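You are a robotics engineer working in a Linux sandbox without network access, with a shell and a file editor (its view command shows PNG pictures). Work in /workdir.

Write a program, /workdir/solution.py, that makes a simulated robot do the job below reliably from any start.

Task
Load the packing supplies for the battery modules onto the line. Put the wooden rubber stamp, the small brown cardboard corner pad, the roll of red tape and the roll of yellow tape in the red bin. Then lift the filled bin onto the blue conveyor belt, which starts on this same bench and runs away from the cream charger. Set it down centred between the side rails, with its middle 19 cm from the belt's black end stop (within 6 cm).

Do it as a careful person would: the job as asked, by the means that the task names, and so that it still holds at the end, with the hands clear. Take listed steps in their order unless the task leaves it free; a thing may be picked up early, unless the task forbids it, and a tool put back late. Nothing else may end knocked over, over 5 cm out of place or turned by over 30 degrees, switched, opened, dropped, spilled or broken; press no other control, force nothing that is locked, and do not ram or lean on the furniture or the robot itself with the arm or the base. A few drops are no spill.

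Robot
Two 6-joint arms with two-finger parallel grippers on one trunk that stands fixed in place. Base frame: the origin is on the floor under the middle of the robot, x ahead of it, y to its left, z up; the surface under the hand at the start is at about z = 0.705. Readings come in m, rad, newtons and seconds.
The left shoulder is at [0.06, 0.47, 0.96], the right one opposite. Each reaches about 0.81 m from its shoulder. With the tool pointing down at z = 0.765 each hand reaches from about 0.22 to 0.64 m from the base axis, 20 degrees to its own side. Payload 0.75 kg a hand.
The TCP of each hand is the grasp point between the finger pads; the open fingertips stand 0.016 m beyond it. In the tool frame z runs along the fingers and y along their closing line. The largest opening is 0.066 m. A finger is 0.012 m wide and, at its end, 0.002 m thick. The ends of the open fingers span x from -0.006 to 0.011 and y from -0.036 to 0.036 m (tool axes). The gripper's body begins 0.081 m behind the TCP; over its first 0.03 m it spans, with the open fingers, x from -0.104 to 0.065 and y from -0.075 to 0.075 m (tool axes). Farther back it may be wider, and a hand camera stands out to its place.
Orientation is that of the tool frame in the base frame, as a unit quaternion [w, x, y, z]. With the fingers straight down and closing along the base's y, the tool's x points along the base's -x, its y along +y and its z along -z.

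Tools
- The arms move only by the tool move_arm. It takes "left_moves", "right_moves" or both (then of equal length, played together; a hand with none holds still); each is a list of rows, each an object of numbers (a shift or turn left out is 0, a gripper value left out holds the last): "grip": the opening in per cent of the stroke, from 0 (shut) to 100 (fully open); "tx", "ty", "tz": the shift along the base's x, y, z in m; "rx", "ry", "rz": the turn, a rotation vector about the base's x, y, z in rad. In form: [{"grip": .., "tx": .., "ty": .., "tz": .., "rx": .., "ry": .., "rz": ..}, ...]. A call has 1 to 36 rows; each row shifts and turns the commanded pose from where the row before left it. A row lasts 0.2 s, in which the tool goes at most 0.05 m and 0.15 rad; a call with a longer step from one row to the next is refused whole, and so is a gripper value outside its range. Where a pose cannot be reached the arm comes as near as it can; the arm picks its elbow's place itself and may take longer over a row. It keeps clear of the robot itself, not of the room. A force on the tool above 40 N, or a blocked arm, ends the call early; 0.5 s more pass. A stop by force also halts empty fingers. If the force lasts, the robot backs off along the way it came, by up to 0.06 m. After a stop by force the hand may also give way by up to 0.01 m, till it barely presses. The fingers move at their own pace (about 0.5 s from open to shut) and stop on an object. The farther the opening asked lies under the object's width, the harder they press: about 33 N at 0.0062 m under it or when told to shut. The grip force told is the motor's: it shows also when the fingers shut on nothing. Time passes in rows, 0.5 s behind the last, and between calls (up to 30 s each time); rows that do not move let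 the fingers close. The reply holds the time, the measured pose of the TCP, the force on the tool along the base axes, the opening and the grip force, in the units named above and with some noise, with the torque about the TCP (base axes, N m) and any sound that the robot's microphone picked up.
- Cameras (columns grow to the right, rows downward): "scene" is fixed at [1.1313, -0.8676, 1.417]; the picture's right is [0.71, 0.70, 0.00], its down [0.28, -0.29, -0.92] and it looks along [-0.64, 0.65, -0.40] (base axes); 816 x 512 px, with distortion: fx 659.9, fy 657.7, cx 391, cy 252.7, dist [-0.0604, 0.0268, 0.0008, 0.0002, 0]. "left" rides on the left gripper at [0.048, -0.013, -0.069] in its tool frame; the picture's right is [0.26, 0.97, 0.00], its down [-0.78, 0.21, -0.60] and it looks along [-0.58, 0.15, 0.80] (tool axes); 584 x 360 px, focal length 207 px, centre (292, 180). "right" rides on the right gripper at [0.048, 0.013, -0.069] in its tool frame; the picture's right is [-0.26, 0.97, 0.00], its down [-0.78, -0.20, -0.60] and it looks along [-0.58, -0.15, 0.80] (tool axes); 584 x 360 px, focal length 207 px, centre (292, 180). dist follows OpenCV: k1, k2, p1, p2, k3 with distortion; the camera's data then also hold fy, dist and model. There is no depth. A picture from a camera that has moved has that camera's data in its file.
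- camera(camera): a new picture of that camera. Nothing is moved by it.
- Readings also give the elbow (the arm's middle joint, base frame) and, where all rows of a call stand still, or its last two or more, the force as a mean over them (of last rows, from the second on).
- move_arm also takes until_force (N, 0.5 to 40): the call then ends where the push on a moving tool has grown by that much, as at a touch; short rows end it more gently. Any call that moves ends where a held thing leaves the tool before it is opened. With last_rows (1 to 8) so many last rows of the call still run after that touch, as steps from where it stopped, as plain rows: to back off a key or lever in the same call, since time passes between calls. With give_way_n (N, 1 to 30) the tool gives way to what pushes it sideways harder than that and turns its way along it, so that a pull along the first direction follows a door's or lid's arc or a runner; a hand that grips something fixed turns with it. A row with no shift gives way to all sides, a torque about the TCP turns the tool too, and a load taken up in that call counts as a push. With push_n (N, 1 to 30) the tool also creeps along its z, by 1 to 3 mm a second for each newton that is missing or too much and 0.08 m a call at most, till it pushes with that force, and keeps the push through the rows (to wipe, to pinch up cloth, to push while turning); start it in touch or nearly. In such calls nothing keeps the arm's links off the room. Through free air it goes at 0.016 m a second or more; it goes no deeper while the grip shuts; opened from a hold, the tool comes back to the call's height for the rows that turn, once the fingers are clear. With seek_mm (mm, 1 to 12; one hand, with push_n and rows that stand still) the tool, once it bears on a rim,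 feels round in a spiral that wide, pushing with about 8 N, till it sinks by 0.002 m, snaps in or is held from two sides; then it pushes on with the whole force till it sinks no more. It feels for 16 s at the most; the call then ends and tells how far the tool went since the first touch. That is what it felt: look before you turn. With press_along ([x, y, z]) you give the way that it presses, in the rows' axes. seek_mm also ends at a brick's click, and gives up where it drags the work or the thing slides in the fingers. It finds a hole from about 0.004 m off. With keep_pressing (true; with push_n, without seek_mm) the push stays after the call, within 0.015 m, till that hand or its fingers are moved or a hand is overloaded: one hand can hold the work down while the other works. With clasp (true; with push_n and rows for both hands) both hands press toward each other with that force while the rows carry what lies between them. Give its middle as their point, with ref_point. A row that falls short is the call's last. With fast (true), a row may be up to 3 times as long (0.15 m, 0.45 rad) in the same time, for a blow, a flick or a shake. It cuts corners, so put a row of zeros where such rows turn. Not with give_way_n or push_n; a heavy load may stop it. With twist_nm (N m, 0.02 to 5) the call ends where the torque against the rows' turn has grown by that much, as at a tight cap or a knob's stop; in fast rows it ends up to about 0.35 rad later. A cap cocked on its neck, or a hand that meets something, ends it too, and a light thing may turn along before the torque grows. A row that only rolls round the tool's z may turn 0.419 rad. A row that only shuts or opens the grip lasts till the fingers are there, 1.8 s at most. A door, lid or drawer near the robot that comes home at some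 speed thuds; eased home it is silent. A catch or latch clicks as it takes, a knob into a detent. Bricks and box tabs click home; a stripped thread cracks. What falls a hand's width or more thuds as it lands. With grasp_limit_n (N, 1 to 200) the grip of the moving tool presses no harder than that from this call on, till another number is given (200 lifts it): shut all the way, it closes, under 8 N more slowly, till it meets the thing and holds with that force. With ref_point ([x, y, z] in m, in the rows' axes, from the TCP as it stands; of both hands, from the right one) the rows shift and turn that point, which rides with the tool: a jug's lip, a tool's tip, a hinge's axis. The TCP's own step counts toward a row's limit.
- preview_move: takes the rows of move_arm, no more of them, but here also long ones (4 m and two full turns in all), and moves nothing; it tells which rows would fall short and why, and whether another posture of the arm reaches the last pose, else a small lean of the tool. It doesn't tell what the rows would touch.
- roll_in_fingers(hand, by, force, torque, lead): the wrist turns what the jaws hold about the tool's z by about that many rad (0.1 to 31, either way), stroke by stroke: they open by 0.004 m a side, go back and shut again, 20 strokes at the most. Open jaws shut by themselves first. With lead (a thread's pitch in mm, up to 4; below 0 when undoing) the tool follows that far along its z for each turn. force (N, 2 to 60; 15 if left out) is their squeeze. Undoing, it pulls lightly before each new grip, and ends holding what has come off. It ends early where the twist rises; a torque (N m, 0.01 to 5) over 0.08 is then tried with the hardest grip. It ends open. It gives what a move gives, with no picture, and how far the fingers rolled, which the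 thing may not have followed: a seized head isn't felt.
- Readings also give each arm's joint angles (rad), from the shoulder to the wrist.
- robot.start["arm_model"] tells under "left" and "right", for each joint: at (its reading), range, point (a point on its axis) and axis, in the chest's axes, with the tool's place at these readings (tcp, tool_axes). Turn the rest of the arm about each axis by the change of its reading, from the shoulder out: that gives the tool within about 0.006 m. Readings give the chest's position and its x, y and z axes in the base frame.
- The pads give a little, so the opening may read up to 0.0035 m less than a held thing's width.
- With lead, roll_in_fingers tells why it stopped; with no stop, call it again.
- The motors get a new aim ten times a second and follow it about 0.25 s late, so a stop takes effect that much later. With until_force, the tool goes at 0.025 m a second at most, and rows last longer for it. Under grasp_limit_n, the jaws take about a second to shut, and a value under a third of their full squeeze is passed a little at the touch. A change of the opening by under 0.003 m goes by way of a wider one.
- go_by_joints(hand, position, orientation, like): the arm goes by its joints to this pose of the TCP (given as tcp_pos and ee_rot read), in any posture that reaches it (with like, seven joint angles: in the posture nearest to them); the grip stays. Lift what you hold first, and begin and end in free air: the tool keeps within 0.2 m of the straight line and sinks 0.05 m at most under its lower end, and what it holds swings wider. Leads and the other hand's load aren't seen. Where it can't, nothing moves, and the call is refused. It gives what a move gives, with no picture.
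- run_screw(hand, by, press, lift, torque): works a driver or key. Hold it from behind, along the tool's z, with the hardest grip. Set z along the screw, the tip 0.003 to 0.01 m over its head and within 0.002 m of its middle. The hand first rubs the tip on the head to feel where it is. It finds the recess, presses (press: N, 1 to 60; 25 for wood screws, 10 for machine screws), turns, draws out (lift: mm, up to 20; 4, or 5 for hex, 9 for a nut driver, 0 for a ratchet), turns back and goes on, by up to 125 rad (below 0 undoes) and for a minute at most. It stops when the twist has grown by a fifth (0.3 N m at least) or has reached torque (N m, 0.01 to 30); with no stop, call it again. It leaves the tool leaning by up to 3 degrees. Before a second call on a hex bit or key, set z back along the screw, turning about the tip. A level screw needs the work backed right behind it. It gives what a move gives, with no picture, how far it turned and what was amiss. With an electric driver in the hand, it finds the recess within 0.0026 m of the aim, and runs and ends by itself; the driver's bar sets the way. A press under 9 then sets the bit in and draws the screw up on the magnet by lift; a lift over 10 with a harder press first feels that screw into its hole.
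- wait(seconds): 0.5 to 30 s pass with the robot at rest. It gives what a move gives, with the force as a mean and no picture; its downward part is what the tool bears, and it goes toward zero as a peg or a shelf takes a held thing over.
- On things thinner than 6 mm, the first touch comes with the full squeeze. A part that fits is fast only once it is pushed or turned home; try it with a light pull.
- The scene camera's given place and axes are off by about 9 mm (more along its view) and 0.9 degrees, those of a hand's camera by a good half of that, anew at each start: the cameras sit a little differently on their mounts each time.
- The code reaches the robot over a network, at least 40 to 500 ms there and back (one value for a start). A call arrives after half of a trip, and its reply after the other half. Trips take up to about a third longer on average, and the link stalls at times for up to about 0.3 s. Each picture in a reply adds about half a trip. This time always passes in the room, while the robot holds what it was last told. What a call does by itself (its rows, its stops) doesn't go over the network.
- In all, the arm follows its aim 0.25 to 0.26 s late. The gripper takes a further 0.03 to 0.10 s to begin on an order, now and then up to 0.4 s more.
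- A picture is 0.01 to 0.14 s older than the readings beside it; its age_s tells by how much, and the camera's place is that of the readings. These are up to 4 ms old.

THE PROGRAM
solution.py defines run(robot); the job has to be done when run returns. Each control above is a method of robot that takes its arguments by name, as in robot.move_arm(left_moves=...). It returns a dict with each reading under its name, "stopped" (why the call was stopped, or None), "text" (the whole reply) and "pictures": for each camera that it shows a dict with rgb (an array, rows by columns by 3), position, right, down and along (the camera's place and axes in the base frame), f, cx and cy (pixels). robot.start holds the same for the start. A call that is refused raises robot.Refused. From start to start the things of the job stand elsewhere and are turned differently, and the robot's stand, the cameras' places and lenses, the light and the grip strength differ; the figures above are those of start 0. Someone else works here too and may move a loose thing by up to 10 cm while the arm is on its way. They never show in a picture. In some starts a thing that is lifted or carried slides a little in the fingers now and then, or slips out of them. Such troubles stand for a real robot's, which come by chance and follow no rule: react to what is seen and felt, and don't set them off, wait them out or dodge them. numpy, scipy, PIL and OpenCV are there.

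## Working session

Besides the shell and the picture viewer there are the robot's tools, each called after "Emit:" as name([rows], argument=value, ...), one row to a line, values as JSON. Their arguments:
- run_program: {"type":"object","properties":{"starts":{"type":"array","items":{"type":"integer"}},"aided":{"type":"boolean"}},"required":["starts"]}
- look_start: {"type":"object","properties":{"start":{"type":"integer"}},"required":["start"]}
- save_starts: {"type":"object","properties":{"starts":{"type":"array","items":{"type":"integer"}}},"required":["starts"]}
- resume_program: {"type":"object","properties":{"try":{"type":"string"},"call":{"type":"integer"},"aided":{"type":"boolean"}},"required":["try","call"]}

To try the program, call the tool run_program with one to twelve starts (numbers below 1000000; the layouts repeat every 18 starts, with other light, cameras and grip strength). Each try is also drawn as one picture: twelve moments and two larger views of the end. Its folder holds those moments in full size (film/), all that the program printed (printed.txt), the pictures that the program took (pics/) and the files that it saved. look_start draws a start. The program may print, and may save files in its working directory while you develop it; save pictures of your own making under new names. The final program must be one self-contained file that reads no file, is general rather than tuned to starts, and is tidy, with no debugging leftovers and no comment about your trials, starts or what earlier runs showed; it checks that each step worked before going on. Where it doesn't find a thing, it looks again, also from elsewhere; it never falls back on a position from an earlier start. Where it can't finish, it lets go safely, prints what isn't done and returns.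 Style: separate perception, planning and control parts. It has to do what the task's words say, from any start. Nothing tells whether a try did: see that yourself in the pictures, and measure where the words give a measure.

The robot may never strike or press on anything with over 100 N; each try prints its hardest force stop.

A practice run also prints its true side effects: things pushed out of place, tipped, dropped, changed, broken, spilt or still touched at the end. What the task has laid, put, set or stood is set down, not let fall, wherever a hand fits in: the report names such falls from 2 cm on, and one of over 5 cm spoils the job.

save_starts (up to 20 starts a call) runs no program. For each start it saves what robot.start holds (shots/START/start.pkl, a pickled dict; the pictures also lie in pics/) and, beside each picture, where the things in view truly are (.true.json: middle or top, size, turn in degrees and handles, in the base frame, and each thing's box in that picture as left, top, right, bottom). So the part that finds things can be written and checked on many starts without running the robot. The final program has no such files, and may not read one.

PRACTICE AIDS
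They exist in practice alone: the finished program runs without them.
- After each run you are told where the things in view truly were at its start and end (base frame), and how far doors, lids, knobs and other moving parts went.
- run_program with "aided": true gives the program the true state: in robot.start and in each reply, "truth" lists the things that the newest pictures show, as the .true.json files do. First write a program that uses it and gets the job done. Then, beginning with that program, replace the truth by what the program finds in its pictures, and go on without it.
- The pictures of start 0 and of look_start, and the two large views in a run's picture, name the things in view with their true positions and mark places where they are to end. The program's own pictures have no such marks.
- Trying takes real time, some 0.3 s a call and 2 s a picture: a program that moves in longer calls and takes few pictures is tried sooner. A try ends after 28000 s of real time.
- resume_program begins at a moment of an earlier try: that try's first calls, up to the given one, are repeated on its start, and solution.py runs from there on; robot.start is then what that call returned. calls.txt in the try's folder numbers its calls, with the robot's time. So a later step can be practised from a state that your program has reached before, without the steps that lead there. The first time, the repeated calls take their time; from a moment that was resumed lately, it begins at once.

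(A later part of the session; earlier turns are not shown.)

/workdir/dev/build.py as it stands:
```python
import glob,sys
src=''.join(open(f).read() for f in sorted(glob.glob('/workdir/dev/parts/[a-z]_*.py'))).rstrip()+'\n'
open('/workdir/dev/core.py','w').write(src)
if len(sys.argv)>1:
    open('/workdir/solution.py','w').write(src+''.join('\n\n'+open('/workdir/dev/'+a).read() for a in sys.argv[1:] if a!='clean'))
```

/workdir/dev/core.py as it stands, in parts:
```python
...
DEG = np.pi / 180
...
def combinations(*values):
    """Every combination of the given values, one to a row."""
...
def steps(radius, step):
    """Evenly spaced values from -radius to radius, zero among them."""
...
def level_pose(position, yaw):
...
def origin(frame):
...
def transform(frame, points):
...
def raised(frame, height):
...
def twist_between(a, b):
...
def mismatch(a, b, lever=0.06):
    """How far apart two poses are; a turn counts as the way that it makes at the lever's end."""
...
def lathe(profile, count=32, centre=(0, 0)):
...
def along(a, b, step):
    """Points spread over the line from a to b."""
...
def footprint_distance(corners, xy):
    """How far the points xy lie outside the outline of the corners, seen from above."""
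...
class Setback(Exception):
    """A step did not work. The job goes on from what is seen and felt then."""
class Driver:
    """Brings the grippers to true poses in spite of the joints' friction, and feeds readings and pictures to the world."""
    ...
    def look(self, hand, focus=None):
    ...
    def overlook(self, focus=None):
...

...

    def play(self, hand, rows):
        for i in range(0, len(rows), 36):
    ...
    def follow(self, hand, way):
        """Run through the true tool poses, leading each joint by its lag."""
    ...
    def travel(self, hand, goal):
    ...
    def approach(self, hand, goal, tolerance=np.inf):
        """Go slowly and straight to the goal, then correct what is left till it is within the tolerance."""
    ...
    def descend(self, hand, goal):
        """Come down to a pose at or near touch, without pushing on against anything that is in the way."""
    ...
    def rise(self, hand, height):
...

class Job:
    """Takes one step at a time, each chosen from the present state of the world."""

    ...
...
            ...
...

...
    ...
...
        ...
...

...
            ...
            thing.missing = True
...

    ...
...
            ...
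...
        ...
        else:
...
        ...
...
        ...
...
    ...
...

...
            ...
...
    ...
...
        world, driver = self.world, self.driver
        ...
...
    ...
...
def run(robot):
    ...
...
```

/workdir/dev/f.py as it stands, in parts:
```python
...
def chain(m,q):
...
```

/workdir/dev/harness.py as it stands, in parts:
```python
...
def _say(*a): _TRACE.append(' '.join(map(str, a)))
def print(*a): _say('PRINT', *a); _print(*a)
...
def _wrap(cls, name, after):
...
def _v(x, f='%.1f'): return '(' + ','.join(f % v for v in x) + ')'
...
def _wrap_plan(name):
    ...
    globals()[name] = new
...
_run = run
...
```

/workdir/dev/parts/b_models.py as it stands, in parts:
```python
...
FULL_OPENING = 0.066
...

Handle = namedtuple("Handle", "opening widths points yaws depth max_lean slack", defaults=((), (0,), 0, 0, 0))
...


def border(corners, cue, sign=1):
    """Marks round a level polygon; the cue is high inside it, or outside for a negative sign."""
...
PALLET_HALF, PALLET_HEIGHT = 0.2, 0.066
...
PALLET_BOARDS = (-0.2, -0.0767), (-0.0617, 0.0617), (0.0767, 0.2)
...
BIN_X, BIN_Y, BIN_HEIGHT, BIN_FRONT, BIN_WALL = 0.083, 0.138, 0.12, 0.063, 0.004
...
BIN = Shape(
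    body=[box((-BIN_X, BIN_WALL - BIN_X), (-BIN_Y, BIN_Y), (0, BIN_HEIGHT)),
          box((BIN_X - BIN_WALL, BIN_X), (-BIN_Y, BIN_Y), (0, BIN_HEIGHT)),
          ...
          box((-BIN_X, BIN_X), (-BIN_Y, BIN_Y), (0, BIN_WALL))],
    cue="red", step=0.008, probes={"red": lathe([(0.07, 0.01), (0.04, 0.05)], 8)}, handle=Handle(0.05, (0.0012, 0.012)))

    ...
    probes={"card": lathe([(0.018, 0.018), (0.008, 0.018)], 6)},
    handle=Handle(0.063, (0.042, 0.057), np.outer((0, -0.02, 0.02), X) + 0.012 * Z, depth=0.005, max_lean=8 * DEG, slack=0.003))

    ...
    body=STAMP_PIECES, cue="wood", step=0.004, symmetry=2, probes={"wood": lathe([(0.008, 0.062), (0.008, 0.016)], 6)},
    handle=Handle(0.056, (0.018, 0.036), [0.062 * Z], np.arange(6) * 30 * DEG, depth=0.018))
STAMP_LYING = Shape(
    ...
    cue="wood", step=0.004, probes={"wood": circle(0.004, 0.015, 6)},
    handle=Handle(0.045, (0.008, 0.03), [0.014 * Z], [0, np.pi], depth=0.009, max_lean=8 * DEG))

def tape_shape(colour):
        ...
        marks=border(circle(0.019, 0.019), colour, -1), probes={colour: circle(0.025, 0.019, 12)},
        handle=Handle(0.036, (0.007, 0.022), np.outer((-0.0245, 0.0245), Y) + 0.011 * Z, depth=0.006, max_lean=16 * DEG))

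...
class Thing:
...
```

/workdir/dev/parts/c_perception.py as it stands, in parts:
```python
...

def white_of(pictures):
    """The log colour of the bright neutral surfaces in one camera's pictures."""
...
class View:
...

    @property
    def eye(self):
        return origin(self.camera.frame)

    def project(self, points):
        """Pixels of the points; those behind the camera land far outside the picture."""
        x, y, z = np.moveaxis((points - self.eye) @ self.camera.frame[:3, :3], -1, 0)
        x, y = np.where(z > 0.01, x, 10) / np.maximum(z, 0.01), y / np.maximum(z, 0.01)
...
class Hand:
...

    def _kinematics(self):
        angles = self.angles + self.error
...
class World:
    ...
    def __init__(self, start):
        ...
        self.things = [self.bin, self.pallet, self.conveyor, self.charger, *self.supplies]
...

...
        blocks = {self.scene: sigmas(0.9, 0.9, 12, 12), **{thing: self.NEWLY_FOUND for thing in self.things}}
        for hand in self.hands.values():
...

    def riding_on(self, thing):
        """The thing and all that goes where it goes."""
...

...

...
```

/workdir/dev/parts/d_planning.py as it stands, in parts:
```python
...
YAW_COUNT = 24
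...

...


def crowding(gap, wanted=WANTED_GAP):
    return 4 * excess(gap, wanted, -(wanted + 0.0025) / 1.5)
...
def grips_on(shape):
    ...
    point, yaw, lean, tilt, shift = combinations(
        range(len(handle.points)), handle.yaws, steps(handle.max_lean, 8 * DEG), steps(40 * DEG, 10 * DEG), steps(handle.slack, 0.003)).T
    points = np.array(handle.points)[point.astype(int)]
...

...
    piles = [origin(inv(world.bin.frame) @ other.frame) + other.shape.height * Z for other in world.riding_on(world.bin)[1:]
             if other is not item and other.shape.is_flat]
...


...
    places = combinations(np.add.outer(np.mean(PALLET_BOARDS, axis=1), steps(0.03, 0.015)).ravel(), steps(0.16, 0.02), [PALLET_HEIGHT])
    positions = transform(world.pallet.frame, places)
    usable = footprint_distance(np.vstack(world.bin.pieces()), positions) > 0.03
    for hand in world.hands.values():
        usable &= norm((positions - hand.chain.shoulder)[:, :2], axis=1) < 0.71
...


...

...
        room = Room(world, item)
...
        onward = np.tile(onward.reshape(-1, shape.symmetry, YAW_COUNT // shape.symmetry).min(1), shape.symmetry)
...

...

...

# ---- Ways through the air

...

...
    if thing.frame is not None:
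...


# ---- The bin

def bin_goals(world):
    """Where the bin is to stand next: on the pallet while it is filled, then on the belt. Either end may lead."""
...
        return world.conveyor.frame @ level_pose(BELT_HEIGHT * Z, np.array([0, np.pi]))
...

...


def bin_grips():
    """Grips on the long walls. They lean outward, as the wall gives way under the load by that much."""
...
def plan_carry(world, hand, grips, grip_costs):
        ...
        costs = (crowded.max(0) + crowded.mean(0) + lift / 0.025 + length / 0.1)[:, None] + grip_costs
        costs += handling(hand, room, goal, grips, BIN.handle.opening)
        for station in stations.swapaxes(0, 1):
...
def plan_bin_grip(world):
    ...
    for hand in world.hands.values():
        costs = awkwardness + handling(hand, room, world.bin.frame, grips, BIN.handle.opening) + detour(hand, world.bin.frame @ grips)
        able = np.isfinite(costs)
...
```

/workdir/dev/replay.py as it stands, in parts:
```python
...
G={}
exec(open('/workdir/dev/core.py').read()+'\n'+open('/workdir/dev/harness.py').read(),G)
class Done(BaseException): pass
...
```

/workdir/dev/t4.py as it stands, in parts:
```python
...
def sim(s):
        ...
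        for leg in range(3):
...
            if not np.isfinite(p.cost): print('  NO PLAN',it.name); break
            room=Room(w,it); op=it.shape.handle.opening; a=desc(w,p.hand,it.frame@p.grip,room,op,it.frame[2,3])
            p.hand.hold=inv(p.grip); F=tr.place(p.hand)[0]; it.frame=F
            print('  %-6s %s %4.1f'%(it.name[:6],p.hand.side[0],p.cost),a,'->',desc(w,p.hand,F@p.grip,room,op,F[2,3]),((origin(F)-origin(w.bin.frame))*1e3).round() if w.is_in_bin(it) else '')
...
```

```bash
cd /workdir/dev; export OMP_NUM_THREADS=1; python - <<'E'
from sub import sub
s=open('parts/d_planning.py').read()
a=s.index('def resting_poses('); b=s.index('# ---- Ways through the air')
s=s[:a]+'''def slots_in_bin(world, item):
    """Places for the item in the bin's frame, on its floor or on a flat thing in it, and how unwelcome each is."""
    piles = [origin(inv(world.bin.frame) @ other.frame) + other.shape.height * Z for other in world.riding_on(world.bin)[1:]
             if other is not item and other.shape.is_flat]
    places = np.vstack([combinations(steps(0.06, 0.012), steps(0.12, 0.012), [BIN_WALL]), *piles])
    offsets = places @ world.bin.frame[:2, :3].T - PACKING[item.name]
    return places, norm(offsets, axis=1) / 0.03 + 4 * (places[:, 2] > 2 * BIN_WALL)


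def handover_spots(world):
    """Places on the pallet's boards, in its frame, that both hands may reach."""
    places = combinations(np.add.outer(np.mean(PALLET_BOARDS, axis=1), steps(0.03, 0.015)).ravel(), steps(0.16, 0.02), [PALLET_HEIGHT])
    positions = transform(world.pallet.frame, places)
    usable = footprint_distance(np.vstack(world.bin.pieces()), positions) > 0.03
    for hand in world.hands.values():
        usable &= norm((positions - hand.chain.shoulder)[:, :2], axis=1) < 0.71
    return places[usable]


class Transfer:
    """The ways of bringing one supply into the bin: directly, or by a spot where the other hand takes it over."""

    def __init__(self, world, item):
        self.world, self.item, shape = world, item, item.shape
        slots, unwelcome = slots_in_bin(world, item)
        self.slots, self.spots = (level_pose(places[:, None], YAWS) for places in (slots, handover_spots(world)))
        self.grips, awkwardness = grips_on(shape)
        room = Room(world, item)
        setting = {hand: self._setting_costs(hand, room, self.grips) for hand in world.hands.values()}
        onward = np.full(self.spots.shape[:2], np.inf)
        for costs in setting.values():
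            finish = awkwardness + (costs[:len(slots)] + unwelcome[:, None, None]).min((0, 1))
            onward = np.minimum(onward, (costs[len(slots):] + finish).min(-1))
        onward = np.tile(onward.reshape(-1, shape.symmetry, YAW_COUNT // shape.symmetry).min(1), shape.symmetry)
        self.rest_costs = np.vstack([np.outer(unwelcome, np.ones(YAW_COUNT)), onward + HANDOVER_COST])
        self.grip_costs = {hand: awkwardness + (costs + self.rest_costs[..., None]).min((0, 1)) for hand, costs in setting.items()}

    def _rests(self):
        return np.vstack([self.world.bin.frame @ self.slots, self.world.pallet.frame @ self.spots])

    def _setting_costs(self, hand, room, grips):
        """The cost of setting the item down, by place, yaw and grip."""
        rests, shape = self._rests(), self.item.shape
        crowded = crowding(room.clearance(rests, shape.skin, rests[..., 2, 3]))
        costs, fits = np.repeat(crowded[..., None], len(grips), -1), np.isfinite(crowded)
        costs[fits] += handling(hand, room, rests[fits], grips, shape.handle.opening)
        return costs

    def pick(self):
        """The best hand and grip for the item as it stands now."""
        room, shape, plans = Room(self.world, self.item), self.item.shape, []
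        grips = level_pose((0, 0, 0), YAWS[::YAW_COUNT // shape.symmetry])[:, None] @ self.grips
        for hand, onward in self.grip_costs.items():
            costs = handling(hand, room, self.item.frame, grips.reshape(-1, 4, 4), shape.handle.opening).reshape(grips.shape[:2])
            costs += onward + detour(hand, self.item.frame @ grips)
            plans.append(Plan(hand, grips.reshape(-1, 4, 4)[costs.argmin()], costs.min()))
        return min(plans, key=lambda plan: plan.cost)

    def place(self, hand):
        """The best pose for setting down the item as the hand holds it now, and its cost."""
        rests, grip = self._rests(), inv(hand.hold)
        costs = self._setting_costs(hand, Room(self.world, self.item), grip[None])[..., 0] + self.rest_costs + detour(hand, rests @ grip)
        return rests.reshape(-1, 4, 4)[costs.argmin()], costs.min()


'''+s[b:]
s=s.replace('''def crowding(''','''def detour(hand, tools):
    """A small cost that settles near ties in favour of the pose that the hand is at."""
    turn = norm(tools[..., :3, :3] - hand.tool[:3, :3], axis=(-2, -1))
    return np.minimum(0.5, turn + 10 * norm((origin(tools) - origin(hand.tool))[..., :2], axis=-1))


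def crowding(''')
s=s.replace("handling(hand, room, world.bin.frame, grips, BIN_OPENING)","handling(hand, room, world.bin.frame, grips, BIN.handle.opening) + detour(hand, world.bin.frame @ grips)").replace("BIN_OPENING","BIN.handle.opening")
s=s.replace('''def bin_grips():''','''def bin_is_at_goal(world):
    """Whether the bin stands at one of its goals; on the belt it has to be closer across than along."""
    slack = (0.012, 0.025) if world.bin_is_full else (0.025, 0.025)
    errors = [twist_between(goal, world.bin.frame) for goal in bin_goals(world)]
    return any((abs(error[3:5]) < slack).all() and abs(error[2]) < 10 * DEG for error in errors)


def bin_grips():''').replace("if all(world.is_in_bin(item) for item in world.supplies):","if world.bin_is_full:")
open('parts/d_planning.py','w').write(s)
sub('m','BIN_OPENING, BIN_GRIP_DEPTH, BIN_SAG = 0.034, 0.035, 5 * DEG','BIN_GRIP_DEPTH, BIN_SAG = 0.035, 5 * DEG')
sub('m','''probes={"red": lathe([(0.07, 0.01), (0.04, 0.05)], 8)})''','''probes={"red": lathe([(0.07, 0.01), (0.04, 0.05)], 8)}, handle=Handle(0.05, (0.0012, 0.012)))''')
sub('m','''"points yaws depth opening widths max_lean slack")''','''"opening widths points yaws depth max_lean slack", defaults=((), (0,), 0, 0, 0))''')
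s=open('parts/b_models.py').read(); a=s.index('Handle.__doc__'); b=s.index('def border')
s=s[:a]+'''Handle.__doc__ = """How a thing is gripped: the opening to come with, the range of widths that tell a hold, points and tool yaws in the
thing's frame, how far behind the fingertips it is held, how far the hand may lean, and how far it may stand off to one side."""


'''+s[b:]
s=s.replace("Handle(np.outer((0, -0.02, 0.02), X) + 0.01 * Z, [0], 0.006, FULL_OPENING, (0.042, 0.056), 8 * DEG, 0.0045)","Handle(0.063, (0.042, 0.057), np.outer((0, -0.02, 0.02), X) + 0.012 * Z, depth=0.005, max_lean=8 * DEG, slack=0.003)")
s=s.replace("Handle([0.062 * Z], np.arange(6) * 30 * DEG, 0.018, 0.056, (0.018, 0.036), 0, 0)","Handle(0.056, (0.018, 0.036), [0.062 * Z], np.arange(6) * 30 * DEG, depth=0.018)")
s=s.replace("Handle([0.014 * Z], [0, np.pi], 0.009, 0.045, (0.008, 0.03), 8 * DEG, 0)","Handle(0.045, (0.008, 0.03), [0.014 * Z], [0, np.pi], depth=0.009, max_lean=8 * DEG)")
s=s.replace("Handle(np.outer((-0.0235, 0.0235), Y) + 0.011 * Z, [0], 0.006, 0.036, (0.007, 0.022), 16 * DEG, 0)","Handle(0.036, (0.007, 0.022), np.outer((-0.0245, 0.0245), Y) + 0.011 * Z, depth=0.006, max_lean=16 * DEG)")
open('parts/b_models.py','w').write(s)
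sub('l','steps(handle.slack, 0.0045)','steps(handle.slack, 0.003)')
sub('p','''        blocks = {self.scene:''','''        self.doubt()

    def doubt(self):
        """Keep the estimates, but trust them no more than at the start."""
        blocks = {self.scene:''')
sub('p','''    def riding_on(''','''    @property
    def bin_is_full(self):
        return all(self.is_in_bin(item) for item in self.supplies)

    def riding_on(''')
sub('p','''    def take(self, hand, thing, hold):
        hand.held, hand.hold = thing, hold''','''    def take(self, hand, thing):
        hand.held, hand.hold = thing, inv(hand.tool) @ thing.frame''')
sub('c','''    def play(''','''    def check_carried_bin(self, hand):
        if not self.world.digest_carried_bin(self.picture("scene"), hand):
            raise Setback("the bin is not seen in the hand")

    def play(''')
E
cat > parts/f_job.py <<'E'

# ======================================================================================
# The job
# ======================================================================================

# Tool settings from which each hand's camera overlooks its side of the bench. It waits at the last one.
LOOKOUTS = {"left": [(0.36, 0.16, 1.05, -20 * DEG, 0, 0), (0.5, 0.38, 1.03, -90 * DEG, 0, 0), (0.38, 0.44, 1.03, 0, 0, 0)],
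            "right": [(0.33, -0.2, 1.03, 0, 0, 0), (0.42, -0.2, 1.0, 90 * DEG, 0, 0), (0.42, -0.36, 0.98, 90 * DEG, 0, 0),
                      (0.34, -0.42, 0.98, 0, 0, 0)]}
MOST_STEPS, MOST_SETBACKS = 70, 16
HIGH_LOOK, LOW_LOOK = 0.09, 0.035


class Unfinished(Exception):
    """The job cannot be finished."""


class Job:
    """Takes one step at a time, each chosen from the present state of the world."""

    def __init__(self, robot):
        self.start = robot.start
        self.world = World(robot.start)
        self.driver = Driver(robot, self.world)

    def do(self):
        self.survey()
        setbacks = 0
        for _ in range(MOST_STEPS):
            try:
                if self.step():
                    return
            except Setback as setback:
                print(f"Setback: {setback}.")
                setbacks += 1
                if setbacks > MOST_SETBACKS:
                    raise Unfinished("too many steps did not work") from setback
                self.recover()
        raise Unfinished("it took too many steps")

    def step(self):
        """Do the next thing that is to be done; tell whether the whole job is."""
        world = self.world
        busy = [hand for hand in world.hands.values() if hand.held]
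        lost = [thing for thing in world.things if thing.missing]
        waiting = [item for item in world.supplies if not world.is_in_bin(item)]
        if busy and busy[0].held is world.bin:
            self.carry_bin(busy[0])
        elif busy:
            self.put_down(busy[0])
        elif lost:
            self.search(lost[0])
        elif not bin_is_at_goal(world):
            self.take(world.bin, lambda: plan_bin_grip(world), BIN_GRIP_DEPTH)
        elif waiting:
            self.take(waiting[0], Transfer(world, waiting[0]).pick)
        else:
            return self.confirm()
        return False

    # ---- Looking

    def survey(self):
        world, driver = self.world, self.driver
        shots = []
        for side, hand in world.hands.items():
            pictures = [self.start["pictures"][side]]
            shots.append((self.start, pictures[0], hand))
            for lookout in LOOKOUTS[side]:
                driver.travel(hand, tool_pose(lookout))
                pictures.append(driver.picture(side))
                shots.append((driver.reading, pictures[-1], hand))
            hand.calibrate(pictures)
        overview = driver.reading, driver.picture("scene"), world.scene
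        for order in ([overview, *shots], [*shots, overview]):
            world.doubt()
            for reading, picture, camera in order:
                world.read(reading)
                world.digest(picture, camera)

    def search(self, thing):
        self.driver.overlook(thing)
        for hand, tool in viewpoints(self.world, thing):
            if not thing.missing:
                return
            self.clear_way_for(hand)
            self.driver.travel(hand, tool)
            self.driver.grip(hand, FULL_OPENING)
            self.driver.look(hand, thing)
        if thing.missing:
            raise Unfinished(f"the {thing.name} was not found")

    def inspect(self, hand, thing):
        self.driver.look(hand, thing)
        if not thing.seen:
            thing.missing = True
            raise Setback(f"the {thing.name} is not where it was")

    def confirm(self):
        self.clear_way_for(None)
        self.driver.look(self.world.hands["left"], self.world.bin)
        self.driver.overlook(self.world.bin)
        return self.world.bin_is_full and bin_is_at_goal(self.world) and not any(thing.missing for thing in self.world.things)

    # ---- Handling

    def clear_way_for(self, hand):
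        for other in self.world.hands.values():
            parked = tool_pose(LOOKOUTS[other.side][-1])
            if other is not hand and mismatch(other.tool, parked) > 0.04:
                self.driver.travel(other, parked)

    def take(self, thing, choose, standing_out=0.0):
        """Grip the thing as choose() advises; it is asked anew after each look from above."""
        driver, shape = self.driver, thing.shape
        looked = None
        for _ in range(5):
            hand, grip, cost = choose()
            if not np.isfinite(cost):
                raise Unfinished(f"no hand can take the {thing.name}")
            above = within_reach(hand, raised(thing.frame @ grip, standing_out + HIGH_LOOK)[None])[0]
            if hand is looked and mismatch(hand.tool, above) < 0.025:
                break
            self.clear_way_for(hand)
            driver.travel(hand, above)
            driver.grip(hand, shape.handle.opening)
            self.inspect(hand, thing)
            looked = hand
            if thing.shape is not shape:
                return
        else:
            raise Setback(f"the {thing.name} does not stay in one place")
        driver.approach(hand, raised(thing.frame @ grip, standing_out + LOW_LOOK), 0.004)
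        planned = thing.frame
        self.inspect(hand, thing)
        if mismatch(planned, thing.frame) > 0.015:
            raise Setback(f"the {thing.name} has moved")
        driver.approach(hand, raised(thing.frame @ grip, standing_out + 0.022), 0.0015)
        driver.descend(hand, thing.frame @ grip)
        if mismatch(hand.tool, thing.frame @ grip) > 0.009:
            raise Setback(f"the hand did not get down to the {thing.name}")
        driver.picture(hand.side)
        driver.grip(hand, 0)
        self.world.take(hand, thing)
        self.check_hold(hand)
        driver.rise(hand, 0.02)
        self.check_hold(hand)
        driver.picture(hand.side)

    def check_hold(self, hand):
        if not hand.feels_load:
            raise Setback(f"the {hand.held.name} is not in the hand")

    def put_down(self, hand):
        world, driver, item = self.world, self.driver, hand.held
        transfer = Transfer(world, item)
        for attempt in range(5):
            rest, cost = transfer.place(hand)
            if not np.isfinite(cost):
                raise Unfinished(f"there is no place to put the {item.name}")
            in_bin = footprint_distance(np.vstack(world.bin.pieces()), origin(rest)) < 0
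            above = within_reach(hand, raised(rest @ inv(hand.hold), BIN_HEIGHT + TRAVEL_GAP if in_bin else 0.05)[None])[0]
            if attempt and mismatch(hand.tool, above) < 0.02:
                break
            driver.travel(hand, above)
            self.check_hold(hand)
            driver.overlook(world.bin)
            driver.look(hand)
        self.set_down(hand, rest)
        driver.look(hand, item)

    def set_down(self, hand, rest):
        driver, goal = self.driver, rest @ inv(hand.hold)
        driver.approach(hand, raised(goal, 0.015), 0.003)
        driver.descend(hand, raised(goal, -0.002))
        self.check_hold(hand)
        self.release(hand)

    def release(self, hand):
        self.driver.grip(hand, hand.held.shape.handle.opening)
        self.world.let_go(hand)
        self.driver.rise(hand, HIGH_LOOK)

    def carry_bin(self, hand):
        """Carry the bin low and level, measuring again and again how it hangs in the hand."""
        world, driver = self.world, self.driver
        driver.check_carried_bin(hand)
        _, way, cost = plan_carry(world, hand, inv(hand.hold)[None], 0)
        if not np.isfinite(cost):
            raise Unfinished("there is no way for the bin")
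        aloft = way[:np.flatnonzero(way[:, 2, 3] > way[:, 2, 3].max() - 1e-6)[-1] + 1]
        for stretch in np.array_split(aloft, 1 + len(aloft) // 12):
            driver.follow(hand, stretch @ inv(hand.hold))
            self.check_hold(hand)
            driver.check_carried_bin(hand)
        driver.approach(hand, raised(way[-1], 0.02) @ inv(hand.hold), 0.004)
        driver.check_carried_bin(hand)
        self.set_down(hand, min(bin_goals(world), key=lambda goal: mismatch(goal, way[-1])))
        driver.overlook(world.bin)
        driver.look(hand, world.bin)

    def recover(self):
        """After a setback, write off what has left a hand and lift the empty hands clear."""
        for hand in self.world.hands.values():
            if hand.held and not hand.feels_load:
                thing = hand.held
                self.release(hand)
                thing.missing = True
                self.driver.look(hand, thing)
            elif not hand.held and origin(hand.tool)[2] < 0.9:
                self.driver.rise(hand, 0.05)


def run(robot):
    job = Job(robot)
    try:
        job.do()
    except Unfinished as reason:
        print(f"Not done: {reason}.")
E
python - <<'E'
from sub import sub
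sub('p','''    def _kinematics(self):''','''    @property
    def feels_load(self):
        """Whether the opening is what it should be with the held thing between the fingers."""
        least, most = self.held.shape.handle.widths
        return least < self.opening < most

    def _kinematics(self):''')
sub('l','''# ---- The bin
''','''def viewpoints(world, thing):
    """Hands and tool poses to look for a thing from: over its last place first, then all over the bench."""
    places = combinations((0.36, 0.52), steps(0.42, 0.21), [1.0])
    if thing.frame is not None:
        last = np.r_[origin(thing.frame)[:2], 1.0]
        places = np.vstack([last, places[np.argsort(norm(places - last, axis=1))]])
    for turn in (0, np.pi / 2):
        for place in places:
            hand = min(world.hands.values(), key=lambda hand: norm(place - hand.chain.shoulder))
            reach = place - hand.chain.shoulder
            position = hand.chain.shoulder + reach * np.clip(norm(reach), 0.33, 0.52) / norm(reach)
            yield hand, tool_pose([*position, np.arctan2(reach[1], reach[0]) + turn * hand.sign, 0, 0])


# ---- The bin
''')
s=open('harness.py').read()
s=s.replace("for _n in ('plan_pick', 'plan_place', 'plan_bin_grip'): _wrap_plan(_n)","""for _n in ('plan_bin_grip',): _wrap_plan(_n)
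def _gap(tr, hand, T, F): return 1e3 * Room(tr.world, tr.item).clearance(T, gripper_shape(hand.sign, tr.item.shape.handle.opening).skin, F[2, 3])
_wrap(Transfer, 'pick', lambda tr, r: _say('  pick', tr.item.name, r.hand.side, 'cost %.1f gap %.0f' % (r.cost, _gap(tr, r.hand, tr.item.frame @ r.grip, tr.item.frame)), _v(origin(r.grip) * 1e3, '%.0f')))
_wrap(Transfer, 'place', lambda tr, r, hand: _say('  place', tr.item.name, hand.side, 'cost %.1f gap %.0f' % (r[1], _gap(tr, hand, r[0] @ inv(hand.hold), r[0])), _v(origin(r[0]), '%.3f')))
_wrap(World, 'digest_carried_bin', lambda w, r, pic, hand: _say('      bin in hand', r, 'tilt', _v(w.bin.frame[:2, 2] / DEG), 'z %.3f' % w.bin.frame[2, 3], 'grip', _v(origin(inv(hand.hold)) * 1e3, '%.0f')))""")
open('harness.py','w').write(s)
s=open('t4.py').read()
s=s.replace("p=plan_pick(w,it)","tr=Transfer(w,it); p=tr.pick()").replace("w.take(p.hand,it,inv(p.grip)); F=plan_place(w,p.hand); p.hand.held=None;","p.hand.hold=inv(p.grip); F=tr.place(p.hand)[0];").replace("BIN_OPENING","BIN.handle.opening")
open('t4.py','w').write(s)
E
python build.py harness.py; python t4.py 5
```

```text
== layout 5
  bin l 3.4 (0.53,0.15) yaw -17 lean -5 tilt -7 d0.548 bend 66 roll  3 spin  16 gap 40 | lift 0.025 gap 18 turn 17 dmax 0.553 [-0.081, 0.0, 0.085]
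  rubber l  3.3 (0.40,-0.10) yaw -55 lean  0 tilt-40 d0.533 bend 25 roll  8 spin  11 gap 40 -> (0.40,0.12) yaw-120 lean  0 tilt-40 d0.469 bend 63 roll 46 spin-114 gap 15 [-84. -36.   4.]
  corner r  5.5 (0.65,-0.28) yaw  23 lean  0 tilt-20 d0.559 bend 43 roll  3 spin   7 gap 15 -> (0.39,-0.02) yaw 120 lean  0 tilt-20 d0.533 bend 60 roll 22 spin  83 gap 15 
  corner l  1.4 (0.39,-0.02) yaw -60 lean  0 tilt-10 d0.557 bend 60 roll  1 spin  -4 gap 15 -> (0.53,0.14) yaw -60 lean  0 tilt-10 d0.543 bend 59 roll  5 spin -29 gap 14 [ 48. -12.   4.]
  red ta r  4.3 (0.31,-0.24) yaw 105 lean  0 tilt  0 d0.339 bend 28 roll  0 spin  63 gap 15 -> (0.40,-0.04) yaw  15 lean  0 tilt  0 d0.545 bend 68 roll  0 spin -37 gap 15 
  red ta l  1.2 (0.36,-0.02) yaw -90 lean  0 tilt-10 d0.549 bend 60 roll  6 spin -36 gap 15 -> (0.43,0.19) yaw  90 lean  0 tilt-10 d0.488 bend 64 roll  9 spin 134 gap 14 [-72.  36.   4.]
  yellow r  5.6 (0.50,-0.15) yaw  -0 lean  0 tilt  0 d0.542 bend 67 roll  0 spin -36 gap 15 -> (0.40,-0.04) yaw  15 lean  0 tilt  0 d0.545 bend 68 roll  0 spin -37 gap 15 
  yellow l  2.6 (0.41,-0.01) yaw -60 lean  8 tilt-10 d0.557 bend 59 roll  8 spin  -1 gap 15 -> (0.48,0.11) yaw-105 lean  8 tilt-10 d0.513 bend 51 roll  8 spin -72 gap 10 [-24. -36.   4.]
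  bin l 7.8 (0.48,0.24) yaw   0 lean -5 tilt -0 d0.483 bend 62 roll  5 spin  25 gap 40 | lift 0.040 gap 18 turn 90 dmax 0.492 [-0.081, 0.0, 0.085]
  27s
```

Emit:
run_program(starts=[5,0], aided=true)

```text
start 5: the program ran to its end; ended at 454 s after 255 calls; force stops 0; side effects: none; picture: runs/007_start5/film.png
truly, at the start (base frame, m): rubber stamp middle [0.398, -0.093, 0.81], turned 155.0 degrees; reject bin top [0.503, 0.068, 0.775], turned -107.0 degrees; insulating tape middle [0.496, -0.13, 0.78], turned 90.0 degrees; insulating tape middle [0.287, -0.253, 0.714], turned -90.0 degrees; cardboard corner pad middle [0.655, -0.277, 0.714], turned 23.0 degrees; reject bin middle [0.503, 0.068, 0.831], turned -107.0 degrees; conveyor loading spot top [0.465, 0.47, 0.76], turned 90.0 degrees
truly, at the end (base frame, m): rubber stamp middle [0.498, 0.379, 0.803], turned -180.0 degrees; reject bin top [0.464, 0.466, 0.764], turned -1.0 degrees; insulating tape middle [0.499, 0.445, 0.773], turned -136.0 degrees; insulating tape middle [0.428, 0.399, 0.773], turned -78.0 degrees; cardboard corner pad middle [0.48, 0.514, 0.773], turned -167.0 degrees; reject bin middle [0.464, 0.466, 0.82], turned -1.0 degrees; conveyor loading spot top [0.465, 0.47, 0.76], turned 90.0 degrees; charger switch middle [0.525, -0.34, 0.769], turned to -45.0 degrees (shut -45.0, open 45.0)
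truly, parts that move: charger switch turns from -45 (shut) to 45 (open) degrees: -45 at the start, -45 to -45 on the way, -45 at the end; kitchen scale tare button slides from 0 (shut) to 2 (open) mm: -0 at the start, -0 to -0 on the way, -0 at the end; sprung contact pin slides from 0 (shut) to 3 (open) mm: -0 at the start, -0 to -0 on the way, -0 at the end
Setback: the corner pad has moved.
calls 256 real 751 s cpu 100

start 0: the program ran to its end; ended at 521 s after 251 calls; force stops 0; side effects: none; picture: runs/007_start0/film.png
truly, at the start (base frame, m): rubber stamp middle [0.332, -0.115, 0.81], turned 90.0 degrees; reject bin top [0.427, 0.098, 0.775], turned -131.0 degrees; insulating tape middle [0.422, -0.13, 0.78], turned 90.0 degrees; insulating tape middle [0.305, -0.353, 0.714], turned 38.0 degrees; cardboard corner pad middle [0.461, -0.211, 0.714], turned -171.0 degrees; reject bin middle [0.427, 0.098, 0.831], turned -131.0 degrees; conveyor loading spot top [0.465, 0.47, 0.76], turned 90.0 degrees; small wooden pallet middle [0.482, 0.04, 0.738], turned 90.0 degrees
truly, at the end (base frame, m): rubber stamp middle [0.524, 0.385, 0.803], turned 119.0 degrees; reject bin top [0.47, 0.469, 0.764], turned 0.0 degrees; insulating tape middle [0.516, 0.444, 0.773], turned 64.0 degrees; insulating tape middle [0.437, 0.4, 0.773], turned -39.0 degrees; cardboard corner pad middle [0.48, 0.515, 0.773], turned -150.0 degrees; reject bin middle [0.47, 0.469, 0.82], turned 0.0 degrees; conveyor loading spot top [0.465, 0.47, 0.76], turned 90.0 degrees; charger switch middle [0.525, -0.34, 0.769], turned to -45.0 degrees (shut -45.0, open 45.0); rag middle [0.68, 0.39, 0.708], its own corners [[0.743, 0.326, 0.706], [0.744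, 0.332, 0.708], [0.74, 0.332, 0.709], [0.737, 0.328, 0.711]], 27% lying open
truly, parts that move: charger switch turns from -45 (shut) to 45 (open) degrees: -45 at the start, -45 to -45 on the way, -45 at the end; sprung contact pin slides from 0 (shut) to 3 (open) mm: -0 at the start, -0 to -0 on the way, -0 at the end
calls 252 real 835 s cpu 116
```

View /workdir/runs/007_start0/film.png

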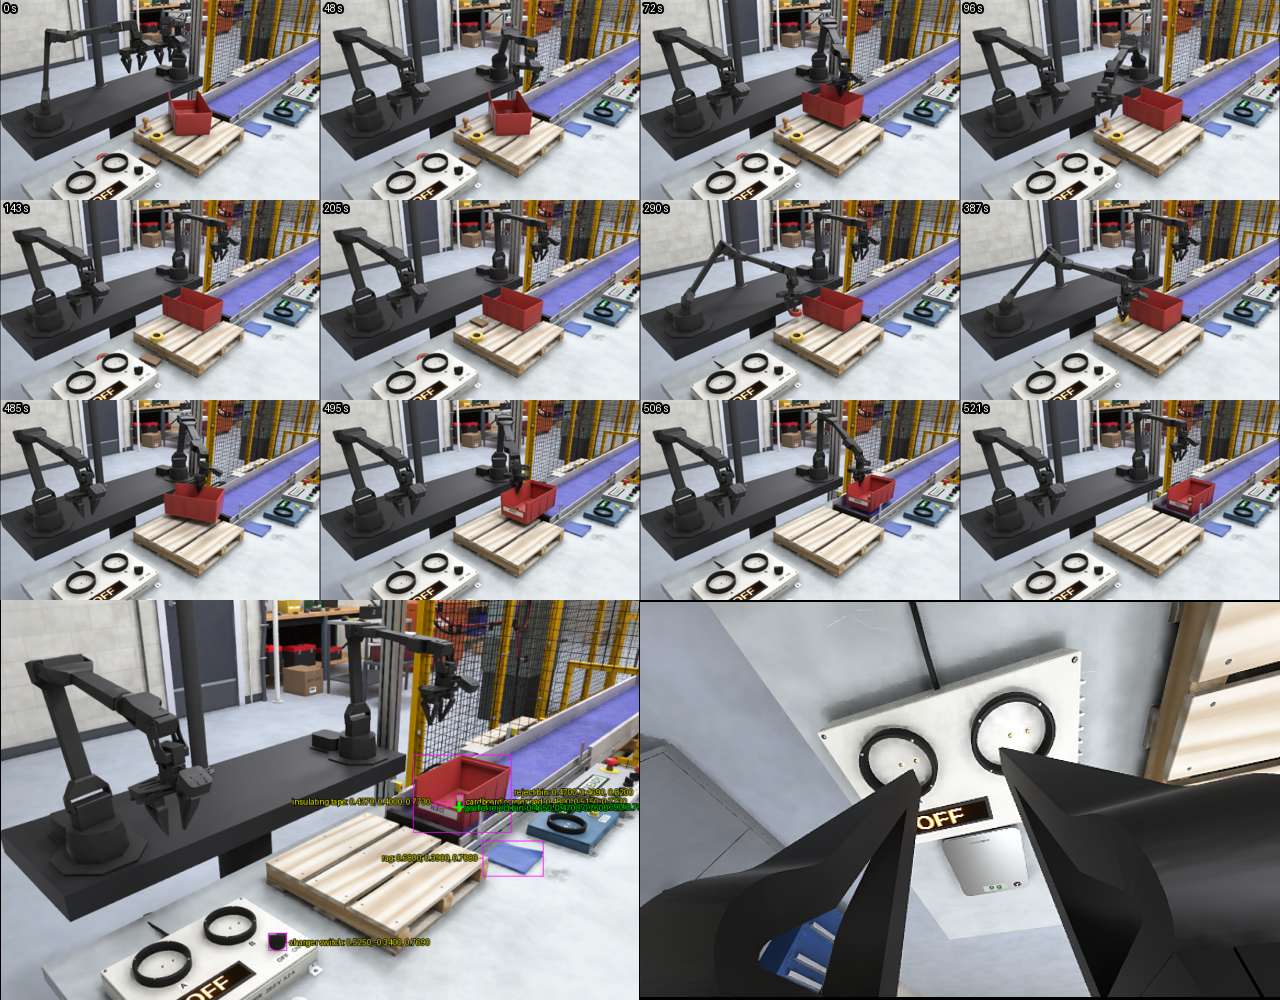

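```bash
cd /workdir; cp solution.py dev/v1_first_full.py; sed -n '28,135p' runs/007_start0/trace.txt | cut -c1-175
```

```text
  plan_bin_grip 1s ('left', '4.3')
   [16] travel left (0.476,0.163,0.982,-40,-4.96,0.0296) err (1.3,-1.2,2.9) (-0.3,0.1,-0.1) F (-22,15,-8)
   [17] grip left 0.050 -> 0.0500 0 N
   [18] look left red bin: bin(-4,3,1;1) pal(1,1,-1;1) con(-9,-0,1;1) sta(-1,-1,-1;0) red(3,-10,1;-0)
  plan_bin_grip 1s ('left', '4.2')
   [19] approach left (0.475,0.163,0.927,-40.2,-4.97,0.0319) err (-3.0,0.1,-2.0) (0.3,0.3,0.0) F (2,-3,6)
   [20] look left red bin: bin(-4,4,1;1) pal(1,1,-1;1) con(-9,-0,1;1)
   [21] approach left (0.475,0.164,0.914,-40.1,-4.97,0.0342) err (0.7,-0.1,0.1) (0.1,-0.2,0.2) F (3,-2,6)
   [22] approach left (0.475,0.164,0.857,-40.1,-4.97,0.0342) err (0.4,-0.4,1.6) (-0.3,0.0,0.0) F (2,-3,6)
   [22] descend left (0.475,0.164,0.857,-40.1,-4.97,0.0342) err (0.4,-0.4,1.6) (-0.3,0.0,0.0) F (2,-3,6)
   [24] grip left 0.000 -> 0.0028 33 N
   [27] look scene red bin: bin(-5,4,4;1) pal(1,2,-1;1) con(-9,0,1;1) cha(8,-2,1;1) sta(-1,-0,-1;0) pad(2,-1,-1;2) red(4,-5,1;-0) yel(1,1,-0;-0)
      bin in hand True tilt (1.8,-1.1) z 0.781 grip (-82,-1,87)
   [29] look scene red bin: bin(-3,5,2;1) pal(0,1,-1;1) con(-9,0,1;1) cha(8,-2,1;1) sta(-1,-1,-1;0) pad(2,-1,-1;2) red(4,-5,1;-0) yel(1,0,-0;-0)
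      bin in hand True tilt (-0.7,-0.2) z 0.815 grip (-80,-1,87)
   [31] look scene red bin: bin(-6,4,0;1) pal(0,1,-1;1) con(-8,0,1;1) cha(8,-2,1;1) sta(-1,-1,-1;0) pad(2,-1,-1;2) red(4,-5,1;-0) yel(1,1,-0;-0)
      bin in hand True tilt (0.6,0.1) z 0.806 grip (-80,1,88)
   [33] approach left (0.405,0.236,0.878,0.696,-3.94,-1) err (0.2,-0.8,0.8) (-0.4,-0.1,-0.1) F (-14,9,-4)
   [34] look scene red bin: bin(-6,3,2;2) pal(0,2,-1;1) con(-8,0,1;1) cha(8,-2,1;1) sta(-1,-1,-1;-0) pad(2,-1,-1;2) red(4,-4,1;-0) yel(1,1,-0;-0)
      bin in hand True tilt (-0.1,0.3) z 0.791 grip (-81,0,88)
   [35] approach left (0.405,0.236,0.873,0.712,-4,-1.01) err (-0.6,1.1,-0.5) (0.2,-0.1,0.2) F (1,-1,4)
   [36] approach left (0.405,0.236,0.856,0.712,-4,-1.01) err (0.9,-2.1,2.5) (-0.3,-0.1,-0.3) F (2,-1,7)
   [37] descend left (0.405,0.236,0.856,0.712,-4,-1.01) err (1.8,-1.4,2.4) (-0.1,-0.4,0.2) F (-0,-0,10)
   [38] grip left 0.050 -> 0.0496 0 N
   [40] look scene red bin: bin(-5,4,-1;0) pal(0,2,-1;1) con(-8,1,1;1) cha(8,-2,1;1) sta(-1,-1,-1;-0) pad(2,-1,-1;2) red(4,-4,1;-0) yel(1,1,-0;-0)
   [41] look left red bin: bin(-6,4,-1;0) con(-8,1,1;1)
  pick rubber stamp left cost 2.7 gap 40 (3,2,62)
   [42] travel left (0.333,-0.119,0.922,-60.3,-0.0131,-30) err (-1.9,1.0,-5.0) (0.7,0.3,-0.1) F (-4,11,3)
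   [43] grip left 0.056 -> 0.0556 0 N
   [44] look left rubber stamp: pal(1,1,-1;1) cha(8,-2,1;1) sta(1,-1,-1;-0) pad(4,-0,-1;1) red(4,-3,1;-0) yel(2,0,-0;-0)
  pick rubber stamp left cost 2.4 gap 40 (3,2,62)
   [46] approach left (0.335,-0.12,0.867,-60.2,-0.0282,-30) err (0.7,0.2,0.8) (0.1,-0.3,-0.1) F (-10,24,0)
   [47] look left rubber stamp: pal(1,1,-1;1) cha(8,-2,1;1) sta(1,-1,-1;1) pad(4,-1,-1;1) red(3,-3,1;-0) yel(1,0,-0;-0)
   [48] approach left (0.335,-0.119,0.854,-58.9,-0.0142,-30) err (0.3,0.1,-1.3) (0.3,0.1,-0.4) F (2,-4,6)
   [49] approach left (0.335,-0.119,0.832,-58.9,-0.0142,-30) err (-0.9,-0.8,0.4) (-0.2,-0.0,0.1) F (3,-4,6)
   [49] descend left (0.335,-0.119,0.832,-58.9,-0.0142,-30) err (-0.9,-0.8,0.4) (-0.2,-0.0,0.1) F (3,-4,6)
   [51] grip left 0.000 -> 0.0266 33 N
  place rubber stamp left cost 1.5 gap 13 (0.321,0.118,0.775)
   [54] travel left (0.319,0.116,0.98,-120,0.0585,-30.3) err (1.9,1.4,-0.8) (-0.1,0.5,0.3) F (13,-13,-2)
   [55] look scene red bin: bin(-5,3,-1;0) pal(1,1,-1;1) con(-6,-0,1;1) cha(8,-2,1;1) pad(3,-1,-1;2) red(3,-4,0;-0) yel(1,-0,-0;-0)
   [56] look left : bin(-3,0,-0;0) pal(1,1,-1;1) cha(8,-2,0;1) yel(2,0,-0;-0)
  place rubber stamp left cost 1.2 gap 12 (0.323,0.115,0.775)
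   [58] approach left (0.321,0.113,0.851,-120,0.122,-30.4) err (-1.0,0.1,-0.8) (0.1,0.3,0.1) F (-1,2,3)
   [59] approach left (0.321,0.113,0.834,-120,0.122,-30.4) err (-0.7,0.6,1.4) (0.0,-0.2,-0.2) F (3,-3,7)
   [59] descend left (0.321,0.113,0.834,-120,0.122,-30.4) err (-0.7,0.6,1.4) (0.0,-0.2,-0.2) F (3,-3,7)
   [60] grip left 0.056 -> 0.0556 0 N
   [62] look left rubber stamp: bin(-4,-0,-0;0) sta(-1,2,1;-3) red(4,-4,0;-0) yel(3,-0,-0;-0)
  pick corner pad right cost 10.2 gap 3 (21,-2,26)
   [63] travel left (0.38,0.44,1.03,0,0,0) err (-0.8,-2.1,4.7) (0.1,-0.4,0.0) F (-13,1,-7)
   [64] travel right (0.485,-0.21,0.82,10.7,8,-10.1) err (2.3,2.2,-1.6) (-0.1,-0.6,0.4) F (-14,-8,3)
   [65] grip right 0.063 -> 0.0630 0 N
   [66] look right corner pad: pal(1,1,-1;1) pad(3,-1,-1;1) yel(2,0,-0;-0)
  pick corner pad right cost 9.5 gap 3 (3,-2,26)
   [67] approach right (0.467,-0.213,0.765,9.88,8,-0.053) err (0.8,-1.8,-0.8) (-0.3,0.5,0.3) F (-16,-7,3)
   [68] look right corner pad: pal(1,0,-1;1) pad(1,-1,-1;1) yel(1,-0,-0;-0)
   [72] approach right (0.466,-0.213,0.752,9.85,8,-0.0581) err (0.3,0.6,0.1) (0.1,0.2,-0.2) F (-3,-1,-8)
   [73] approach right (0.466,-0.213,0.73,9.85,8,-0.0581) err (1.6,1.3,2.6) (0.3,-0.3,0.0) F (-13,-7,6)
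   [74] descend right (0.466,-0.213,0.73,9.85,8,-0.0581) err (-0.5,-0.6,-2.4) (-0.1,0.1,-0.1) F (3,3,4)
   [76] grip right 0.000 -> 0.0496 33 N
  place corner pad right cost 4.4 gap 13 (0.330,-0.021,0.770)
   [79] travel right (0.332,-0.0252,0.842,0.151,7.75,0.243) err (-0.7,-1.4,-0.8) (-0.4,-0.1,0.0) F (-4,-5,4)
   [80] look scene red bin: bin(-4,1,-0;0) pal(1,0,-1;1) con(-5,-0,1;1) cha(7,-2,0;1) red(3,-4,0;-0) yel(1,-0,-0;-0)
   [81] look right : bin(-4,2,-0;1) pal(1,0,-1;1)
  place corner pad right cost 3.9 gap 13 (0.330,-0.021,0.770)
   [83] approach right (0.332,-0.0252,0.807,0.168,7.75,0.241) err (0.4,0.4,0.2) (0.4,-0.1,-0.4) F (3,3,5)
   [84] approach right (0.332,-0.0252,0.79,0.168,7.75,0.241) err (-0.6,-1.7,1.1) (-0.4,-0.1,0.1) F (-6,-10,9)
   [85] descend right (0.332,-0.0252,0.79,0.168,7.75,0.241) err (1.4,2.8,1.6) (0.5,-0.0,-0.2) F (-11,-13,9)
   [86] grip right 0.063 -> 0.0636 0 N
   [88] look right corner pad: bin(-4,3,0;1) pal(1,0,-1;1) pad(-1,-0,-1;0) yel(1,-1,-0;-0)
  pick corner pad left cost 1.3 gap 13 (1,0,23)
   [89] travel right (0.34,-0.42,0.98,0,0,0) err (-1.2,2.4,4.4) (0.2,0.2,0.2) F (0,1,-9)
   [90] travel left (0.332,-0.0195,0.883,-0.73,0.0026,-10) err (-4.2,0.9,-3.9) (0.2,0.2,-0.0) F (2,-4,7)
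   [91] grip left 0.063 -> 0.0626 0 N
   [92] look left corner pad: bin(-4,2,0;0) pal(1,0,-1;1) pad(-0,-1,-1;0) yel(1,-1,-0;-0)
  pick corner pad left cost 0.9 gap 13 (1,0,23)
   [93] approach left (0.333,-0.0197,0.828,-0.915,-0.000508,-9.99) err (0.3,-0.0,-1.5) (0.2,0.2,0.0) F (1,-5,5)
   [94] look left corner pad: bin(-2,3,0;1) pal(1,0,-1;1) pad(-1,-1,-1;0)
   [97] approach left (0.333,-0.0196,0.815,-0.965,-0.0311,-10) err (-0.1,0.0,0.0) (-0.1,-0.0,0.3) F (-10,19,1)
   [98] approach left (0.333,-0.0196,0.793,-0.965,-0.0311,-10) err (-0.1,-0.4,2.6) (-0.1,-0.0,0.1) F (2,-4,5)
   [99] descend left (0.333,-0.0196,0.793,-0.965,-0.0311,-10) err (-0.1,-0.5,0.7) (-0.2,-0.0,0.0) F (2,-6,6)
   [101] grip left 0.000 -> 0.0488 33 N
  place corner pad left cost 1.1 gap 13 (0.457,0.141,0.775)
   [104] travel left (0.458,0.139,0.944,-60.4,-0.528,-10.2) err (1.8,-0.9,5.1) (-0.5,0.1,0.3) F (-16,12,-4)
   [105] look scene red bin: bin(-3,2,0;0) pal(1,0,-1;1) con(-5,-0,1;1) cha(8,-2,0;1) red(3,-4,0;-0) yel(2,-1,-0;-0)
   [106] look left : bin(-3,2,0;0)
  place corner pad left cost 0.6 gap 13 (0.456,0.139,0.775)
   [107] approach left (0.457,0.138,0.814,-60.7,-0.542,-10.2) err (-1.5,0.3,-0.4) (0.1,0.2,-0.1) F (4,-2,5)
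   [108] approach left (0.457,0.138,0.797,-60.7,-0.542,-10.2) err (0.5,0.1,0.2) (0.1,0.0,-0.1) F (3,-2,5)
   [108] descend left (0.457,0.138,0.797,-60.7,-0.542,-10.2) err (0.5,0.1,0.2) (0.1,0.0,-0.1) F (3,-2,5)
   [109] grip left 0.063 -> 0.0628 0 N
   [111] look left corner pad: bin(-2,2,0;0) pad(-2,2,1;2)
  pick red tape right cost 4.5 gap 15 (-24,5,20)
   [112] travel left (0.38,0.44,1.03,0,0,0) err (1.6,0.7,3.2) (0.4,-0.2,0.1) F (2,-2,-9)
   [113] travel right (0.284,-0.354,0.816,93.3,0.0191,10) err (-0.5,1.9,-6.3) (-0.5,-0.2,0.5) F (5,2,7)
   [114] grip right 0.036 -> 0.0356 0 N
   [115] look right red tape: cha(7,-2,1;1) red(5,-4,1;-0)
  pick red tape right cost 4.1 gap 15 (-24,5,20)
   [116] approach right (0.285,-0.353,0.761,93.2,0.0179,10) err (0.5,-0.7,0.0) (-0.2,0.2,-0.4) F (-0,1,6)
   [117] look right red tape: red(4,-4,1;-0)
   [121] approach right (0.284,-0.353,0.748,93.4,0.0153,10) err (-1.5,-0.1,-0.9) (0.0,-0.2,-0.0) F (9,4,-7)
   [122] approach right (0.284,-0.353,0.726,93.4,0.0153,10) err (2.8,2.5,2.1) (0.5,-0.1,-0.2) F (-9,-3,8)
   [123] descend right (0.284,-0.353,0.726,93.4,0.0153,10) err (-1.0,-1.3,-1.1) (-0.2,-0.2,0.2) F (3,0,6)
   [125] grip right 0.000 -> 0.0144 33 N
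  place red tape right cost 4.4 gap 13 (0.315,-0.021,0.770)
   [128] travel right (0.294,-0.0381,0.839,136,0.0447,10.3) err (0.7,1.1,2.9) (0.4,0.0,-0.0) F (-9,-20,0)
   [129] look scene red bin: bin(-3,1,0;0) pal(1,0,-1;1) con(-4,-0,1;1) cha(7,-2,0;1) yel(1,-0,-0;-0)
   [130] look right : bin(-3,2,0;0) pal(1,0,-1;0)
  place red tape right cost 3.9 gap 13 (0.315,-0.021,0.770)
```

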